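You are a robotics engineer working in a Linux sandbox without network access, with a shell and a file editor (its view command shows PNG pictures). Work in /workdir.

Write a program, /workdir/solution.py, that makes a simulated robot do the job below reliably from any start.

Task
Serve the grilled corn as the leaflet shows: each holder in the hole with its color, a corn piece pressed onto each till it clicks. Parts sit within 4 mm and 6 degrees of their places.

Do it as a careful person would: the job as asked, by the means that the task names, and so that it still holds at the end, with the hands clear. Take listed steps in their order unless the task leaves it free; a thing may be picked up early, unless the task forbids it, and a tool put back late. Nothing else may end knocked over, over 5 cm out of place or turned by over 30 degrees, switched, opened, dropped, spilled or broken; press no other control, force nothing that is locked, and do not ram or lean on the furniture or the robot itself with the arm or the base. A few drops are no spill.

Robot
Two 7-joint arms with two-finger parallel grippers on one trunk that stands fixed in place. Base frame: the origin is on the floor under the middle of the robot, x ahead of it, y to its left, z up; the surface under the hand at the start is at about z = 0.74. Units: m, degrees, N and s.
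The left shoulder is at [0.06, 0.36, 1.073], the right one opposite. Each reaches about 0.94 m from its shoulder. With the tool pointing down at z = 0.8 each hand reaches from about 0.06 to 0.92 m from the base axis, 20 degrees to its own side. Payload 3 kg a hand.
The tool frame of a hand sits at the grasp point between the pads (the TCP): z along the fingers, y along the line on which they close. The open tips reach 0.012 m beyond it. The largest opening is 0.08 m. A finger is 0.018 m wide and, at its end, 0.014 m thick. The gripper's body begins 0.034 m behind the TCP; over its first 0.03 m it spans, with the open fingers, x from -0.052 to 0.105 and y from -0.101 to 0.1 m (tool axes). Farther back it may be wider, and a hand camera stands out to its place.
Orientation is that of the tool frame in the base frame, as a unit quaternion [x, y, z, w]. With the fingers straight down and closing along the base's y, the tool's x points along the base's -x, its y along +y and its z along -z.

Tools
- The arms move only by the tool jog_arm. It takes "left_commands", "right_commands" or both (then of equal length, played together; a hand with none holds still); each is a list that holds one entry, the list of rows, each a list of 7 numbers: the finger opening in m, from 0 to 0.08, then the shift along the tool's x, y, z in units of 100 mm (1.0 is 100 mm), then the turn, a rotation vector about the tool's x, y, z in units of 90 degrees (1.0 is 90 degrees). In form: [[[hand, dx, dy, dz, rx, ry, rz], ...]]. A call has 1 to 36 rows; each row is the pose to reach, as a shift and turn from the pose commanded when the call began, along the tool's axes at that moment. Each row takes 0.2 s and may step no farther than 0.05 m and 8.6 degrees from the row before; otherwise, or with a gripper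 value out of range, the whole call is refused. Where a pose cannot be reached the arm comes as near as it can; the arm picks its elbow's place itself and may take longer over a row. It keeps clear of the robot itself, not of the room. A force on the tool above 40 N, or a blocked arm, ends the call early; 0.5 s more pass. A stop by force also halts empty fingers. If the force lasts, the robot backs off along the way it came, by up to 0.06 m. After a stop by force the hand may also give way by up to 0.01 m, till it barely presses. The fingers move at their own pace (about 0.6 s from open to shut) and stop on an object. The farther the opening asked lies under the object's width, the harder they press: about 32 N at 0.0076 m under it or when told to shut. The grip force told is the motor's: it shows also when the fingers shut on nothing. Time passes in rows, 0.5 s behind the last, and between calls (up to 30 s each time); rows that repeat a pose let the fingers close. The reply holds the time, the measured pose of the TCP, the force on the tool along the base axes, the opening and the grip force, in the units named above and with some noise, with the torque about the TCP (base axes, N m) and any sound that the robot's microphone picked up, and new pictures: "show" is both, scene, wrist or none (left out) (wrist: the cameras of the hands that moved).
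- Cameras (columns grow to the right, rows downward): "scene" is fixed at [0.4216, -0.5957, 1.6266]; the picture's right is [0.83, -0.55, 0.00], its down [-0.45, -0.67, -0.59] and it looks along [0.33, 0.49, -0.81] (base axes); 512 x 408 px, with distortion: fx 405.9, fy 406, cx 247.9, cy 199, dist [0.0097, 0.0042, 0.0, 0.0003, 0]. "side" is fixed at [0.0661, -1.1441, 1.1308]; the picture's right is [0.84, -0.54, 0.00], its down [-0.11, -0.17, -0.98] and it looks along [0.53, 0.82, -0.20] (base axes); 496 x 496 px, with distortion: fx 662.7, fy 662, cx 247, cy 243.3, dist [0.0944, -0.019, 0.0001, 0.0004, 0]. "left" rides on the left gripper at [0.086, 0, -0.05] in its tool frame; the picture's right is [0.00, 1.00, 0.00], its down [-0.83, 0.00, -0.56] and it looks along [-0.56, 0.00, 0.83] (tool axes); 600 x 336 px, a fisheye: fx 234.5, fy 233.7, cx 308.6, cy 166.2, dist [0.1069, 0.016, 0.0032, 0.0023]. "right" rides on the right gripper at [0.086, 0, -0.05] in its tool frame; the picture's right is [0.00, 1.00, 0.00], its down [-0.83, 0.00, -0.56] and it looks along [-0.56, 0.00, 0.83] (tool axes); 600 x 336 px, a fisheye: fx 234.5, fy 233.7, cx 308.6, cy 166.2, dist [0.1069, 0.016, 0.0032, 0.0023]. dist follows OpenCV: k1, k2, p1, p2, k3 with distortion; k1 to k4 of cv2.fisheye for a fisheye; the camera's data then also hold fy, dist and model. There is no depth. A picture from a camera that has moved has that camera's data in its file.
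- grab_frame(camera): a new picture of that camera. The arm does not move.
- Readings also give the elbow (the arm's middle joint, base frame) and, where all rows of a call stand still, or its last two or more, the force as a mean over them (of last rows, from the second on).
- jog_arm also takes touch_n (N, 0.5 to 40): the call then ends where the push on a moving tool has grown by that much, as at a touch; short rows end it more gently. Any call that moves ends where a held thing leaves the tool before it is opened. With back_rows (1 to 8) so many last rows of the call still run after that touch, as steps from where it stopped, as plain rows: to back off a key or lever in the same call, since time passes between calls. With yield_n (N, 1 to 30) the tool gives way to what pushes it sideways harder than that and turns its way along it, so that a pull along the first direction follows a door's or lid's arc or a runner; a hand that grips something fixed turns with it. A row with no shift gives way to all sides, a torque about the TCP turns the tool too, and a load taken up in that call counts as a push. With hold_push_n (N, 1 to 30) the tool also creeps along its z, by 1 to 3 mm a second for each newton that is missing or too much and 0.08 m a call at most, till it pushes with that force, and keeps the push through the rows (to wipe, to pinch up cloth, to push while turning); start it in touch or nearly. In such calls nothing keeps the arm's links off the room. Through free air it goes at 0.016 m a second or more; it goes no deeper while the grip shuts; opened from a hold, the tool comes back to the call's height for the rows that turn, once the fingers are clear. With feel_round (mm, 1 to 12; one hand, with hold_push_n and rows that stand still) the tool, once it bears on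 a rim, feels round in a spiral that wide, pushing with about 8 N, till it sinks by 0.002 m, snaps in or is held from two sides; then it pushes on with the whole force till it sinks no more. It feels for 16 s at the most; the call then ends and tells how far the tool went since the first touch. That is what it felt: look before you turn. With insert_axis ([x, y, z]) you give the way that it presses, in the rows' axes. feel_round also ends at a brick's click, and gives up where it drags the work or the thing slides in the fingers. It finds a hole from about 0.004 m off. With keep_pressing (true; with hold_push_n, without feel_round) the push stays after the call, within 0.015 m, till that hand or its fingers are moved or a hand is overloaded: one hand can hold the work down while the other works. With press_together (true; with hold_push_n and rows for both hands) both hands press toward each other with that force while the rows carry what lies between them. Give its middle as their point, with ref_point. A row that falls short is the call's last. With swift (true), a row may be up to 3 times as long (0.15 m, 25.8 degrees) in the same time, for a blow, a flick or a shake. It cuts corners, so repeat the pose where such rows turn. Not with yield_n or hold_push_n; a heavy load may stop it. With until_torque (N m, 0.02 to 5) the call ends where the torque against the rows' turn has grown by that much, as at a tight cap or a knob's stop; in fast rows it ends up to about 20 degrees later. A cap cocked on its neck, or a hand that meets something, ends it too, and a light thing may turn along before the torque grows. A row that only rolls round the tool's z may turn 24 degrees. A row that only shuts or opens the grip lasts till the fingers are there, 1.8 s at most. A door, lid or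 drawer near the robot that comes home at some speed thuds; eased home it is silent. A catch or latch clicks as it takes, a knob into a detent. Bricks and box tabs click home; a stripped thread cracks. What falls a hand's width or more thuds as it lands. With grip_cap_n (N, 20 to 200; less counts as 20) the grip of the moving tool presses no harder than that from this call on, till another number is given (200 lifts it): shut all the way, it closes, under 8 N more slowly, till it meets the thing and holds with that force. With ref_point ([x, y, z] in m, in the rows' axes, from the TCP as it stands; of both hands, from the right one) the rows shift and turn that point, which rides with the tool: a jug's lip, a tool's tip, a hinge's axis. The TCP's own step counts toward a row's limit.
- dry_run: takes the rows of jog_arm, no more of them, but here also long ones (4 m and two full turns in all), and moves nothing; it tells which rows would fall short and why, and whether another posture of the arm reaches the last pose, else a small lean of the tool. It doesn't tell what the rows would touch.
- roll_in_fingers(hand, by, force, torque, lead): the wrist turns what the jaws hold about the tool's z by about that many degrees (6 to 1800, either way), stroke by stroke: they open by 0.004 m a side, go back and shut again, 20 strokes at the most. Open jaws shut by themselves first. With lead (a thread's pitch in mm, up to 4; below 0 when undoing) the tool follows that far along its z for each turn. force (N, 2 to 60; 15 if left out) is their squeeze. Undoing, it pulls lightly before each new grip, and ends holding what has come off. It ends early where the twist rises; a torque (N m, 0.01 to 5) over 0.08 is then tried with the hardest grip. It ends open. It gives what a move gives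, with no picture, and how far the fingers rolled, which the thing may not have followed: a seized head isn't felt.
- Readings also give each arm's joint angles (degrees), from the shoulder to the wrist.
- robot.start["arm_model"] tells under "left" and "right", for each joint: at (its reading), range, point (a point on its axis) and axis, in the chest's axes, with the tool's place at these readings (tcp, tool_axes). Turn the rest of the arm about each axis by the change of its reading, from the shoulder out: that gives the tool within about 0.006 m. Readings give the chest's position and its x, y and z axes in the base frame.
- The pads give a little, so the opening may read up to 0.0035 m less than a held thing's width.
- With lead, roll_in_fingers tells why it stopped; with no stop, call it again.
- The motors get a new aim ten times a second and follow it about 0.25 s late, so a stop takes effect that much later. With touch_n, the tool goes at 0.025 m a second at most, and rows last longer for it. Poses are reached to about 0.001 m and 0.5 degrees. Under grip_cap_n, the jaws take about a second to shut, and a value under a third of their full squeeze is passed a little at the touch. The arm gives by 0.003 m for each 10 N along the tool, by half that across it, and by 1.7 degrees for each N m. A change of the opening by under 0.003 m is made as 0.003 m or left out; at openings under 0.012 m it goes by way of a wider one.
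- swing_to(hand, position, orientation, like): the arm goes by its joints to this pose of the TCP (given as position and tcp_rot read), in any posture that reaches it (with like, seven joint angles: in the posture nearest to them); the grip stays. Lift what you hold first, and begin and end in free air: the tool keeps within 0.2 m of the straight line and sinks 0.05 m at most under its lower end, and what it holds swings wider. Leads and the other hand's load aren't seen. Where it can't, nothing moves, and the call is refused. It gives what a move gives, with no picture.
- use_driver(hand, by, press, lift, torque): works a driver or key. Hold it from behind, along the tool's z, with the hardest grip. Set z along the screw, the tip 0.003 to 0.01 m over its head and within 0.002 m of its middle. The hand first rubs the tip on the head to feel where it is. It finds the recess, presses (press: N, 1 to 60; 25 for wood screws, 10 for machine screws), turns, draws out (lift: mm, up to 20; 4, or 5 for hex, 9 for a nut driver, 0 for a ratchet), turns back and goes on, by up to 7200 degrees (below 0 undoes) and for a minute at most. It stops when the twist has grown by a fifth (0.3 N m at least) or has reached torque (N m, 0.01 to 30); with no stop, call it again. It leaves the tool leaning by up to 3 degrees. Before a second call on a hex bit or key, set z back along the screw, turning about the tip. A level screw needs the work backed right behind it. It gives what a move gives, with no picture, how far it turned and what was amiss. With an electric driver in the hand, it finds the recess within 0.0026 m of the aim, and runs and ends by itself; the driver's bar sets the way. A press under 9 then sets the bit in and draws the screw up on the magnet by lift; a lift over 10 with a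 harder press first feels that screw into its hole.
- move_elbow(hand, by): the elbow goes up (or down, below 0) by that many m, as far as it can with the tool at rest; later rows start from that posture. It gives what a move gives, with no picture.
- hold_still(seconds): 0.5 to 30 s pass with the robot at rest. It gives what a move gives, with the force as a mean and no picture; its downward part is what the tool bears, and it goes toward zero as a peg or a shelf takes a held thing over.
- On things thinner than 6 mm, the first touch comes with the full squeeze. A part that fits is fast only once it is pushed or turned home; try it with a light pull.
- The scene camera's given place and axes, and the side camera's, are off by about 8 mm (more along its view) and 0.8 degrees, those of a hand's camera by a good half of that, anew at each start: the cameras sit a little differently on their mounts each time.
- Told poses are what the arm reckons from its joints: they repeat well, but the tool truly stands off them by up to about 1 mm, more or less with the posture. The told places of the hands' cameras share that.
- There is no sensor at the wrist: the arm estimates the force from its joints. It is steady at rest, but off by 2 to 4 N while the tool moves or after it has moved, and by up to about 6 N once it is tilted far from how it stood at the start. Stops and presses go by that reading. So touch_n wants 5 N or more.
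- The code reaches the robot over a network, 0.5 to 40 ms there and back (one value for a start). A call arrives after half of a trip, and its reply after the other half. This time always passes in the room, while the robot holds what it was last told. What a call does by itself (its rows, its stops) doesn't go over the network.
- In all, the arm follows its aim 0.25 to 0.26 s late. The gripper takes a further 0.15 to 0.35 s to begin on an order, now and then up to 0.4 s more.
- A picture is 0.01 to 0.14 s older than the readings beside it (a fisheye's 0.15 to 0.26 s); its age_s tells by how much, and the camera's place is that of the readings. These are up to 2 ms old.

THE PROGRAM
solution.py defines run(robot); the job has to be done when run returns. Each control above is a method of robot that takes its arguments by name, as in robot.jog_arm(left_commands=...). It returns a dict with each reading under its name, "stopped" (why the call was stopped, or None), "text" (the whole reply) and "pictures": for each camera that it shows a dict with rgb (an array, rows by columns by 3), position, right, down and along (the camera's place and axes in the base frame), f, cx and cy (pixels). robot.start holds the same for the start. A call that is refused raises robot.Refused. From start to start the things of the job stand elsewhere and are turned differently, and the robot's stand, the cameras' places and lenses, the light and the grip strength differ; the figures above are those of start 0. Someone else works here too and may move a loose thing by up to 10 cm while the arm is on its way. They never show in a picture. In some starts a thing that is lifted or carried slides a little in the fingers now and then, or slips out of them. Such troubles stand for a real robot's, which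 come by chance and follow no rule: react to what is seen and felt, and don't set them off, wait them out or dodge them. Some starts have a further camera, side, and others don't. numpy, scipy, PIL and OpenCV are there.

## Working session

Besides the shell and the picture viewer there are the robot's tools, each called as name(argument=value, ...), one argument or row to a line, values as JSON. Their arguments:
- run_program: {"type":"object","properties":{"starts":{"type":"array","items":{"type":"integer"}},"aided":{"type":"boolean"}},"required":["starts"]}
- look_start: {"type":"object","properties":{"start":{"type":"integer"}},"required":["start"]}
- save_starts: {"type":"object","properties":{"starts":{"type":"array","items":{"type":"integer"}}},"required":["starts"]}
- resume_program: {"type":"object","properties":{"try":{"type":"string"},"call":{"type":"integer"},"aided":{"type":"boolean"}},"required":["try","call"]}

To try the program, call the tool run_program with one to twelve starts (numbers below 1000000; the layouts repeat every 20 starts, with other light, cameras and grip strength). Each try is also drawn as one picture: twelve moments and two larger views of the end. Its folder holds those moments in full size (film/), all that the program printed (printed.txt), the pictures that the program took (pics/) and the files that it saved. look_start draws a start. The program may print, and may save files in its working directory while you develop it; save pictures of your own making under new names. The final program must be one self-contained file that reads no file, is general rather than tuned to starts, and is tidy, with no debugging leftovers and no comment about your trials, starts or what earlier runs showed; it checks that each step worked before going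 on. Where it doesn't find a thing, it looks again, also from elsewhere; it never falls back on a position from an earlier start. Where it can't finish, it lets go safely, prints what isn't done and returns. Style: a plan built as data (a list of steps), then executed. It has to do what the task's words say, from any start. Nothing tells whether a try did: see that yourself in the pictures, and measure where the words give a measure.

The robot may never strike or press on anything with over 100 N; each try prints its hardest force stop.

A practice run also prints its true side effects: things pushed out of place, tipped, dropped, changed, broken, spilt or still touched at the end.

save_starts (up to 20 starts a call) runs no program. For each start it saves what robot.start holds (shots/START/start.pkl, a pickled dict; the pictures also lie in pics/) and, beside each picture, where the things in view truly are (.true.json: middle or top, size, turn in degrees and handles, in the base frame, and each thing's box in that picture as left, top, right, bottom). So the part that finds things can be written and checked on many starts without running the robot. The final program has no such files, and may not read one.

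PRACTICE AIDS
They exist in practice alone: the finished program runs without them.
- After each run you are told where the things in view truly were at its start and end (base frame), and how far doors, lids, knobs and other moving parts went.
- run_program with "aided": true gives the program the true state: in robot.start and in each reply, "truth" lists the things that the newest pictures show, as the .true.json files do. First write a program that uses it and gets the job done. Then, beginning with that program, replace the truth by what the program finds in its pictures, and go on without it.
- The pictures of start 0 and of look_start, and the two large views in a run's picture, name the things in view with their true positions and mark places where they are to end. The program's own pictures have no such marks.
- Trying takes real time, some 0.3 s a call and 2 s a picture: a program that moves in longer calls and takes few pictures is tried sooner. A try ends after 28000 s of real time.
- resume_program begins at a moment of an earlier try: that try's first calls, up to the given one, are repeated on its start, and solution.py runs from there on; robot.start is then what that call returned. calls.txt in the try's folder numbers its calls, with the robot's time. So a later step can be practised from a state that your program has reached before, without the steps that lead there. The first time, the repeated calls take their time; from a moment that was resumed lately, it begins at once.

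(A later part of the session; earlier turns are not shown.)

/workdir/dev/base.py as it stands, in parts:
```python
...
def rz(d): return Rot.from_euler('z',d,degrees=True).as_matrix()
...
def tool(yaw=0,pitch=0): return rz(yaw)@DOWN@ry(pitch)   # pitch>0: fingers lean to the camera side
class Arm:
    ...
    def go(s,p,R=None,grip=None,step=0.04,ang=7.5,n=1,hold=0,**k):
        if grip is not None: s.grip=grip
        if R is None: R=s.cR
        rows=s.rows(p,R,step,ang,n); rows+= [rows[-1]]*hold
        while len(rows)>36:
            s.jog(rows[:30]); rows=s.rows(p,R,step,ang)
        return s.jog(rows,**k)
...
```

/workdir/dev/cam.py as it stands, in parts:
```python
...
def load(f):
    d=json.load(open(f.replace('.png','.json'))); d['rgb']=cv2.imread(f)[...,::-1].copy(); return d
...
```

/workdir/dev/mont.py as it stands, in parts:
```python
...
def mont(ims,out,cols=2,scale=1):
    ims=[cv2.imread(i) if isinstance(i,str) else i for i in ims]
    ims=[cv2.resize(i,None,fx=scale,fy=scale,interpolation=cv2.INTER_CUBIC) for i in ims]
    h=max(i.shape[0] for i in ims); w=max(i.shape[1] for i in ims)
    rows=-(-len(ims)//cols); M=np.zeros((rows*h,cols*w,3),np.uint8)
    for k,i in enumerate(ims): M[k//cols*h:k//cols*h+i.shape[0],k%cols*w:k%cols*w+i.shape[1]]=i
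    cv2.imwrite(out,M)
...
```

```bash
cd /workdir; cp solution.py dev/aided1.py; cat dev/base.py > solution.py; cat >> solution.py <<'E'
LOG=[]
def look(A,tag,p,R,**k):
    d=A.go(p,R,hold=2,show='wrist',**k)
    LOG.append(dict(tag=tag,side=A.side,pic=d['pictures'][A.side],p=A.p.copy(),R=A.R.copy(),q=A.q,width=A.width,truth=d['truth'],want=(np.array(p),R),stopped=d['stopped']))
    return d
def find(name,f=lambda t:True):
    for l in LOG[::-1]:
        for t in l['truth']:
            if name in t['name'] and f(t): return np.array(t['centre'])
def run(robot):
    L=Arm(robot,'left'); Rr=Arm(robot,'right')
    Rr.go([.38,-.45,1.08],tool(0))
    for A,s in ((L,1),(Rr,-1)):
        look(A,'survey',[.46,s*.40,1.03],tool(0))
        look(A,'survey',[.62,s*.27,1.03],tool(0))
        look(A,'survey',[.55,s*.05,1.05],tool(0))
        c=find('corn stand'); az=np.degrees(np.arctan2(c[1]-s*.36,c[0]-.06))
        for yaw,pitch,z,back in ((-65,0,.97,.04),(-10,-18,.98,.10),(0,0,.91,.02),(10,18,.98,-.03),(65,0,.97,.04)):
            y=az*.5+yaw
            look(A,'calib',c*[1,1,0]+rz(y)@[-back,0,z],tool(y,pitch))
        if s==1:
            for col in ('white','red','purple'):
                h=find(col+' corn'); A.go([*A.p[:2],.97]);  A.go([*h[:2],.97],tool(0),grip=.03)
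                look(A,'holder '+col,[*h[:2],.90],tool(0))
            A.go([*A.p[:2],.97],grip=.08)
        else:
            h=find('piece',lambda t:t['tilt']>10); A.go([*h[:2],.97],tool(0))
            for y in (-90,0,90,180):
                look(A,'lying',[*h[:2],.88],tool(y))
            A.go([*h[:2],.97],tool(90))
        A.go([.38,s*.45,1.08],tool(0))
    pickle.dump(LOG,open('log.pkl','wb'))
    print([ (l['tag'],round(float(np.linalg.norm(l['p']-l['want'][0]))*1000,1)) for l in LOG if np.linalg.norm(l['p']-l['want'][0])>.002])
E
```

```text
(no output)
```

run_program(
  starts=[1,2,4,5,9,13,16,18],
  aided=true,
)

```text
start 1: the program ran to its end; ended at 75 s after 35 calls; force stops 0; side effects: none; picture: runs/008_start1/film.png
truly, at the start (base frame, m): corn stand middle [0.631, 0.002, 0.763], turned 169.0 degrees; red corn holder middle [0.621, 0.44, 0.801], turned -98.0 degrees; white corn holder middle [0.723, 0.304, 0.801], turned -98.0 degrees; blue corn holder middle [0.604, 0.321, 0.801], turned -98.0 degrees; green corn holder middle [0.74, 0.423, 0.801], turned -98.0 degrees; purple corn holder middle [0.672, 0.372, 0.801], turned -98.0 degrees; grilled corn piece middle [0.739, -0.197, 0.78], turned 87.0 degrees; grilled corn piece middle [0.731, -0.329, 0.78], turned 87.0 degrees; grilled corn piece middle [0.669, -0.259, 0.78], turned 87.0 degrees; grilled corn piece middle [0.607, -0.189, 0.78], turned 87.0 degrees; grilled corn piece middle [0.593, -0.34, 0.768], turned 145.0 degrees; brown prep tray middle [0.669, -0.259, 0.745], turned -93.0 degrees; black prep tray middle [0.672, 0.372, 0.752], turned -98.0 degrees; napkin middle [0.626, -0.534, 0.757], its own corners [[0.604, -0.535, 0.74], [0.559, -0.607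, 0.741], [0.653, -0.536, 0.741], [0.661, -0.41, 0.743]], 23% lying open; corn leaflet middle [0.913, 0.08, 0.873], turned -90.0 degrees
truly, at the end (base frame, m): corn stand middle [0.631, 0.002, 0.763], turned 169.0 degrees; red corn holder middle [0.621, 0.44, 0.801], turned -98.0 degrees; white corn holder middle [0.723, 0.304, 0.801], turned -98.0 degrees; blue corn holder middle [0.604, 0.321, 0.801], turned -98.0 degrees; green corn holder middle [0.74, 0.423, 0.801], turned -98.0 degrees; purple corn holder middle [0.672, 0.372, 0.801], turned -98.0 degrees; grilled corn piece middle [0.739, -0.197, 0.78], turned 87.0 degrees; grilled corn piece middle [0.731, -0.329, 0.78], turned 87.0 degrees; grilled corn piece middle [0.669, -0.259, 0.78], turned 87.0 degrees; grilled corn piece middle [0.607, -0.189, 0.78], turned 87.0 degrees; grilled corn piece middle [0.593, -0.34, 0.768], turned 145.0 degrees; napkin middle [0.626, -0.534, 0.757], its own corners [[0.604, -0.535, 0.74], [0.559, -0.607, 0.741], [0.653, -0.536, 0.741], [0.661, -0.41, 0.743]], 23% lying open
[]

start 2: the program ran to its end; ended at 74 s after 35 calls; force stops 0; side effects: none; picture: runs/008_start2/film.png
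truly, at the start (base frame, m): corn stand middle [0.619, -0.008, 0.763], turned -169.0 degrees; red corn holder middle [0.616, 0.4, 0.801], turned -92.0 degrees; white corn holder middle [0.732, 0.276, 0.801], turned -92.0 degrees; blue corn holder middle [0.612, 0.28, 0.801], turned -92.0 degrees; green corn holder middle [0.736, 0.396, 0.801], turned -92.0 degrees; purple corn holder middle [0.674, 0.338, 0.801], turned -92.0 degrees; grilled corn piece middle [0.739, -0.243, 0.78], turned 84.0 degrees; grilled corn piece middle [0.725, -0.375, 0.78], turned 84.0 degrees; grilled corn piece middle [0.666, -0.302, 0.78], turned 84.0 degrees; grilled corn piece middle [0.608, -0.23, 0.78], turned 84.0 degrees; grilled corn piece middle [0.608, -0.374, 0.768], turned -60.0 degrees; brown prep tray middle [0.666, -0.302, 0.745], turned -96.0 degrees
truly, at the end (base frame, m): corn stand middle [0.619, -0.008, 0.763], turned -169.0 degrees; red corn holder middle [0.616, 0.4, 0.801], turned -92.0 degrees; white corn holder middle [0.732, 0.276, 0.801], turned -92.0 degrees; blue corn holder middle [0.612, 0.28, 0.801], turned -92.0 degrees; green corn holder middle [0.736, 0.396, 0.801], turned -92.0 degrees; purple corn holder middle [0.674, 0.338, 0.801], turned -92.0 degrees; grilled corn piece middle [0.739, -0.243, 0.78], turned 84.0 degrees; grilled corn piece middle [0.725, -0.375, 0.78], turned 84.0 degrees; grilled corn piece middle [0.666, -0.302, 0.78], turned 84.0 degrees; grilled corn piece middle [0.608, -0.23, 0.78], turned 84.0 degrees; grilled corn piece middle [0.608, -0.374, 0.768], turned -60.0 degrees; napkin middle [0.626, -0.634, 0.757], its own corners [[0.604, -0.635, 0.74], [0.558, -0.707, 0.741], [0.653, -0.636, 0.741], [0.661, -0.51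, 0.743]], 23% lying open
[]

start 4: the program ran to its end; ended at 75 s after 35 calls; force stops 1, the hardest at 45 N; side effects: none; picture: runs/008_start4/film.png
truly, at the start (base frame, m): corn stand middle [0.681, -0.203, 0.763], turned 15.0 degrees; red corn holder middle [0.643, 0.272, 0.801], turned -79.0 degrees; white corn holder middle [0.784, 0.177, 0.801], turned -79.0 degrees; blue corn holder middle [0.666, 0.154, 0.801], turned -79.0 degrees; green corn holder middle [0.761, 0.295, 0.801], turned -79.0 degrees; purple corn holder middle [0.713, 0.224, 0.801], turned -79.0 degrees; grilled corn piece middle [0.784, -0.374, 0.78], turned 90.0 degrees; grilled corn piece middle [0.784, -0.506, 0.78], turned 90.0 degrees; grilled corn piece middle [0.718, -0.44, 0.78], turned 90.0 degrees; grilled corn piece middle [0.652, -0.374, 0.78], turned 90.0 degrees; grilled corn piece middle [0.522, -0.505, 0.764], turned 55.0 degrees; brown prep tray middle [0.718, -0.44, 0.745], turned -90.0 degrees; black prep tray middle [0.713, 0.224, 0.752], turned -79.0 degrees
truly, at the end (base frame, m): corn stand middle [0.681, -0.203, 0.763], turned 15.0 degrees; red corn holder middle [0.643, 0.271, 0.801], turned -80.0 degrees; white corn holder middle [0.784, 0.177, 0.801], turned -79.0 degrees; blue corn holder middle [0.666, 0.154, 0.801], turned -79.0 degrees; green corn holder middle [0.761, 0.295, 0.801], turned -79.0 degrees; purple corn holder middle [0.713, 0.224, 0.801], turned -79.0 degrees; grilled corn piece middle [0.784, -0.374, 0.78], turned 90.0 degrees; grilled corn piece middle [0.784, -0.506, 0.78], turned 90.0 degrees; grilled corn piece middle [0.718, -0.44, 0.78], turned 90.0 degrees; grilled corn piece middle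 [0.652, -0.374, 0.78], turned 90.0 degrees; grilled corn piece middle [0.522, -0.505, 0.764], turned 55.0 degrees
truly, parts that move: pink mailer right front ear turns from 90 (shut) to 0 (open) degrees: -0 at the start, -0 to -0 on the way, -0 at the end; pink mailer front wall turns from 90 (shut) to 0 (open) degrees: 0 at the start, 0 to 0 on the way, 0 at the end; pink mailer left front ear turns from 90 (shut) to 0 (open) degrees: -0 at the start, -0 to -0 on the way, -0 at the end
[('calib', 11.4), ('calib', 8.7), ('calib', 14.7), ('calib', 87.0), ('calib', 98.2), ('holder white', 62.5), ('holder red', 84.8)]

start 5: the program ran to its end; ended at 75 s after 35 calls; force stops 0; side effects: none; picture: runs/008_start5/film.png
truly, at the start (base frame, m): corn stand middle [0.7, 0.026, 0.763], turned 144.0 degrees; red corn holder middle [0.718, 0.414, 0.801], turned -102.0 degrees; white corn holder middle [0.811, 0.272, 0.801], turned -102.0 degrees; blue corn holder middle [0.693, 0.297, 0.801], turned -102.0 degrees; green corn holder middle [0.835, 0.39, 0.801], turned -102.0 degrees; purple corn holder middle [0.764, 0.343, 0.801], turned -102.0 degrees; grilled corn piece middle [0.823, -0.202, 0.78], turned 94.0 degrees; grilled corn piece middle [0.832, -0.333, 0.78], turned 94.0 degrees; grilled corn piece middle [0.762, -0.272, 0.78], turned 94.0 degrees; grilled corn piece middle [0.692, -0.21, 0.78], turned 94.0 degrees; grilled corn piece middle [0.719, -0.348, 0.768], turned 78.0 degrees; brown prep tray middle [0.762, -0.272, 0.745], turned -86.0 degrees; napkin middle [0.726, -0.584, 0.757], its own corners [[0.704, -0.585, 0.74], [0.659, -0.657, 0.741], [0.753, -0.586, 0.741], [0.761, -0.46, 0.743]], 23% lying open; black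 prep tray middle [0.764, 0.343, 0.752], turned -102.0 degrees
truly, at the end (base frame, m): corn stand middle [0.7, 0.026, 0.763], turned 144.0 degrees; red corn holder middle [0.718, 0.414, 0.801], turned -102.0 degrees; white corn holder middle [0.811, 0.272, 0.801], turned -102.0 degrees; blue corn holder middle [0.693, 0.297, 0.801], turned -102.0 degrees; green corn holder middle [0.835, 0.39, 0.801], turned -102.0 degrees; purple corn holder middle [0.764, 0.343, 0.801], turned -102.0 degrees; grilled corn piece middle [0.823, -0.202, 0.78], turned 94.0 degrees; grilled corn piece middle [0.832, -0.333, 0.78], turned 94.0 degrees; grilled corn piece middle [0.762, -0.272, 0.78], turned 94.0 degrees; grilled corn piece middle [0.692, -0.21, 0.78], turned 94.0 degrees; grilled corn piece middle [0.719, -0.348, 0.768], turned 78.0 degrees
[('calib', 12.4), ('calib', 14.2), ('holder white', 8.2), ('holder red', 14.0), ('holder purple', 11.2), ('calib', 32.0), ('calib', 38.1), ('lying', 53.5), ('lying', 53.7), ('lying', 53.5), ('lying', 53.1)]

start 9: the program ran to its end; ended at 74 s after 35 calls; force stops 0; side effects: none; picture: runs/008_start9/film.png
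truly, at the start (base frame, m): corn stand middle [0.649, -0.123, 0.763], turned -133.0 degrees; red corn holder middle [0.654, 0.255, 0.801], turned -83.0 degrees; white corn holder middle [0.788, 0.151, 0.801], turned -83.0 degrees; blue corn holder middle [0.669, 0.136, 0.801], turned -83.0 degrees; green corn holder middle [0.773, 0.27, 0.801], turned -83.0 degrees; purple corn holder middle [0.721, 0.203, 0.801], turned -83.0 degrees; grilled corn piece middle [0.758, -0.365, 0.78], turned 91.0 degrees; grilled corn piece middle [0.76, -0.497, 0.78], turned 91.0 degrees; grilled corn piece middle [0.693, -0.432, 0.78], turned 91.0 degrees; grilled corn piece middle [0.626, -0.367, 0.78], turned 91.0 degrees; grilled corn piece middle [0.623, -0.46, 0.768], turned -59.0 degrees; brown prep tray middle [0.693, -0.432, 0.745], turned -89.0 degrees
truly, at the end (base frame, m): corn stand middle [0.649, -0.123, 0.763], turned -133.0 degrees; red corn holder middle [0.654, 0.255, 0.801], turned -83.0 degrees; white corn holder middle [0.788, 0.151, 0.801], turned -83.0 degrees; blue corn holder middle [0.669, 0.136, 0.801], turned -83.0 degrees; green corn holder middle [0.773, 0.27, 0.801], turned -83.0 degrees; purple corn holder middle [0.721, 0.203, 0.801], turned -83.0 degrees; grilled corn piece middle [0.758, -0.365, 0.78], turned 91.0 degrees; grilled corn piece middle [0.76, -0.497, 0.78], turned 91.0 degrees; grilled corn piece middle [0.693, -0.432, 0.78], turned 91.0 degrees; grilled corn piece middle [0.626, -0.367, 0.78], turned 91.0 degrees; grilled corn piece middle [0.623, -0.46, 0.768], turned -59.0 degrees
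[('calib', 38.1), ('calib', 44.7), ('holder white', 26.4), ('holder red', 48.6), ('holder purple', 37.0)]

start 13: the program ran to its end; ended at 74 s after 35 calls; force stops 0; side effects: none; picture: runs/008_start13/film.png
truly, at the start (base frame, m): corn stand middle [0.668, -0.016, 0.763], turned -176.0 degrees; red corn holder middle [0.651, 0.343, 0.801], turned -85.0 degrees; white corn holder middle [0.781, 0.233, 0.801], turned -85.0 degrees; blue corn holder middle [0.661, 0.223, 0.801], turned -85.0 degrees; green corn holder middle [0.771, 0.352, 0.801], turned -85.0 degrees; purple corn holder middle [0.716, 0.288, 0.801], turned -85.0 degrees; grilled corn piece middle [0.793, -0.316, 0.78], turned 90.0 degrees; grilled corn piece middle [0.793, -0.448, 0.78], turned 90.0 degrees; grilled corn piece middle [0.727, -0.382, 0.78], turned 90.0 degrees; grilled corn piece middle [0.661, -0.316, 0.78], turned 90.0 degrees; grilled corn piece middle [0.534, -0.383, 0.764], turned -9.0 degrees; black prep tray middle [0.716, 0.288, 0.752], turned -85.0 degrees; brown prep tray middle [0.727, -0.382, 0.745], turned -90.0 degrees
truly, at the end (base frame, m): corn stand middle [0.668, -0.016, 0.763], turned -176.0 degrees; red corn holder middle [0.651, 0.343, 0.801], turned -85.0 degrees; white corn holder middle [0.781, 0.233, 0.801], turned -85.0 degrees; blue corn holder middle [0.661, 0.223, 0.801], turned -85.0 degrees; green corn holder middle [0.771, 0.352, 0.801], turned -85.0 degrees; purple corn holder middle [0.716, 0.288, 0.801], turned -85.0 degrees; grilled corn piece middle [0.793, -0.316, 0.78], turned 90.0 degrees; grilled corn piece middle [0.793, -0.448, 0.78], turned 90.0 degrees; grilled corn piece middle [0.727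, -0.382, 0.78], turned 90.0 degrees; grilled corn piece middle [0.661, -0.316, 0.78], turned 90.0 degrees; grilled corn piece middle [0.534, -0.383, 0.764], turned -9.0 degrees
[('calib', 5.0), ('calib', 7.5), ('holder white', 4.7), ('holder red', 8.0), ('holder purple', 6.2)]

start 16: the program ran to its end; ended at 74 s after 35 calls; force stops 0; side effects: none; picture: runs/008_start16/film.png
truly, at the start (base frame, m): corn stand middle [0.599, -0.009, 0.763], turned -2.0 degrees; red corn holder middle [0.594, 0.329, 0.801], turned -76.0 degrees; white corn holder middle [0.739, 0.24, 0.801], turned -76.0 degrees; blue corn holder middle [0.622, 0.212, 0.801], turned -76.0 degrees; green corn holder middle [0.711, 0.357, 0.801], turned -76.0 degrees; purple corn holder middle [0.666, 0.285, 0.801], turned -76.0 degrees; grilled corn piece middle [0.717, -0.276, 0.78], turned 82.0 degrees; grilled corn piece middle [0.698, -0.407, 0.78], turned 82.0 degrees; grilled corn piece middle [0.642, -0.332, 0.78], turned 82.0 degrees; grilled corn piece middle [0.587, -0.257, 0.78], turned 82.0 degrees; grilled corn piece middle [0.548, -0.387, 0.768], turned -70.0 degrees; brown prep tray middle [0.642, -0.332, 0.745], turned -98.0 degrees; black prep tray middle [0.666, 0.285, 0.752], turned -76.0 degrees; napkin middle [0.626, -0.634, 0.757], its own corners [[0.604, -0.635, 0.74], [0.559, -0.707, 0.741], [0.653, -0.636, 0.741], [0.661, -0.51, 0.743]], 23% lying open; corn leaflet middle [0.913, -0.02, 0.873], turned -90.0 degrees
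truly, at the end (base frame, m): corn stand middle [0.599, -0.009, 0.763], turned -2.0 degrees; red corn holder middle [0.594, 0.329, 0.801], turned -76.0 degrees; white corn holder middle [0.739, 0.24, 0.801], turned -76.0 degrees; blue corn holder middle [0.622, 0.212, 0.801], turned -76.0 degrees; green corn holder middle [0.711, 0.357, 0.801], turned -76.0 degrees; purple corn holder middle [0.666, 0.285, 0.801], turned -76.0 degrees; grilled corn piece middle [0.717, -0.276, 0.78], turned 82.0 degrees; grilled corn piece middle [0.698, -0.407, 0.78], turned 82.0 degrees; grilled corn piece middle [0.642, -0.332, 0.78], turned 82.0 degrees; grilled corn piece middle [0.587, -0.257, 0.78], turned 82.0 degrees; grilled corn piece middle [0.548, -0.387, 0.768], turned -70.0 degrees; brown prep tray middle [0.642, -0.332, 0.745], turned -98.0 degrees; napkin middle [0.626, -0.634, 0.757], its own corners [[0.604, -0.635, 0.74], [0.559, -0.707, 0.741], [0.653, -0.636, 0.741], [0.661, -0.51, 0.743]], 23% lying open
[]

start 18: the program ran to its end; ended at 79 s after 35 calls; force stops 0; side effects: none; picture: runs/008_start18/film.png
truly, at the start (base frame, m): corn stand middle [0.673, 0.02, 0.763], turned 37.0 degrees; red corn holder middle [0.627, 0.415, 0.801], turned -66.0 degrees; white corn holder middle [0.785, 0.353, 0.801], turned -66.0 degrees; blue corn holder middle [0.676, 0.305, 0.801], turned -66.0 degrees; green corn holder middle [0.737, 0.463, 0.801], turned -66.0 degrees; purple corn holder middle [0.706, 0.384, 0.801], turned -66.0 degrees; grilled corn piece middle [0.77, -0.195, 0.78], turned 95.0 degrees; grilled corn piece middle [0.78, -0.326, 0.78], turned 95.0 degrees; grilled corn piece middle [0.709, -0.266, 0.78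], turned 95.0 degrees; grilled corn piece middle [0.638, -0.205, 0.78], turned 95.0 degrees; grilled corn piece middle [0.642, -0.301, 0.768], turned -100.0 degrees; brown prep tray middle [0.709, -0.266, 0.745], turned -85.0 degrees; black prep tray middle [0.706, 0.384, 0.752], turned -66.0 degrees; napkin middle [0.676, -0.584, 0.757], its own corners [[0.654, -0.585, 0.74], [0.609, -0.657, 0.741], [0.703, -0.586, 0.741], [0.711, -0.46, 0.743]], 23% lying open
truly, at the end (base frame, m): corn stand middle [0.673, 0.02, 0.763], turned 37.0 degrees; red corn holder middle [0.627, 0.415, 0.801], turned -66.0 degrees; white corn holder middle [0.785, 0.353, 0.801], turned -66.0 degrees; blue corn holder middle [0.676, 0.305, 0.801], turned -66.0 degrees; green corn holder middle [0.737, 0.463, 0.801], turned -66.0 degrees; purple corn holder middle [0.706, 0.384, 0.801], turned -66.0 degrees; grilled corn piece middle [0.77, -0.195, 0.78], turned 95.0 degrees; grilled corn piece middle [0.78, -0.326, 0.78], turned 95.0 degrees; grilled corn piece middle [0.709, -0.266, 0.78], turned 95.0 degrees; grilled corn piece middle [0.638, -0.205, 0.78], turned 95.0 degrees; grilled corn piece middle [0.642, -0.301, 0.768], turned -100.0 degrees
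[('calib', 16.0), ('calib', 18.3), ('lying', 26.6), ('lying', 26.5), ('lying', 26.6), ('lying', 26.2)]
```

```bash
cd /workdir; cat > dev/logs.py <<'E'
import pickle,glob,numpy as np,cv2
def log(s,run='008'): return pickle.load(open(f'/workdir/runs/{run}_start{s}/log.pkl','rb'))
E
cd dev; python3 -c "
from logs import *; from mont import mont
L=log(16)
for l in L: print(l['tag'],l['side'],l['q'])
mont([l['pic']['rgb'][...,::-1] for l in L if l['side']=='right'],'/workdir/view/a.png',3,1)
"
```

```text
survey left [1.2, -22.7, -6.8, 148.6, -3.2, 54.0, -3.1]
survey left [8.0, 5.7, 1.2, 117.7, -0.2, 56.6, 9.4]
survey left [20.7, 6.6, 12.0, 113.5, -1.6, 60.0, 33.5]
calib left [14.6, 20.6, 18.6, 107.4, -7.9, 53.4, -45.5]
calib left [20.1, 2.1, 15.6, 136.9, -7.7, 23.5, 14.8]
calib left [22.2, 26.3, 13.7, 108.0, -8.2, 46.5, 23.0]
calib left [22.0, 40.6, 13.5, 71.2, -0.9, 85.4, 26.5]
calib left [33.7, 23.0, 4.6, 102.4, -2.0, 54.5, 87.1]
holder white left [7.1, 35.4, 3.5, 93.5, -2.6, 51.1, 11.5]
holder red left [1.6, 12.6, 1.8, 130.4, -0.6, 36.9, 3.7]
holder purple left [4.2, 23.1, 3.0, 113.9, -1.7, 42.8, 8.1]
survey right [-0.9, -22.6, -4.7, 148.6, -2.2, 54.0, -4.0]
survey right [5.8, 5.6, 3.4, 117.7, -0.4, 56.7, 9.4]
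survey right [18.7, 6.7, 14.1, 113.5, -1.9, 60.1, 33.6]
calib right [27.2, 21.6, 10.3, 104.9, -4.5, 54.0, 87.8]
calib right [25.4, 2.7, 13.1, 134.6, -20.6, 28.9, 48.8]
calib right [20.0, 24.9, 14.5, 110.3, -8.3, 46.1, 22.6]
calib right [21.5, 40.2, 15.7, 71.8, -7.6, 86.9, 10.2]
calib right [7.1, 19.6, 24.9, 110.0, -10.2, 52.5, -44.6]
lying right [-6.0, 8.9, 2.8, 139.7, -1.1, 31.4, 87.7]
lying right [-14.4, 9.1, 10.9, 139.8, -3.1, 31.4, -1.1]
lying right [-26.5, 9.7, 22.7, 139.6, -7.4, 31.7, -87.9]
lying right [-36.6, 10.8, 32.4, 139.4, -11.0, 32.1, -175.3]
```

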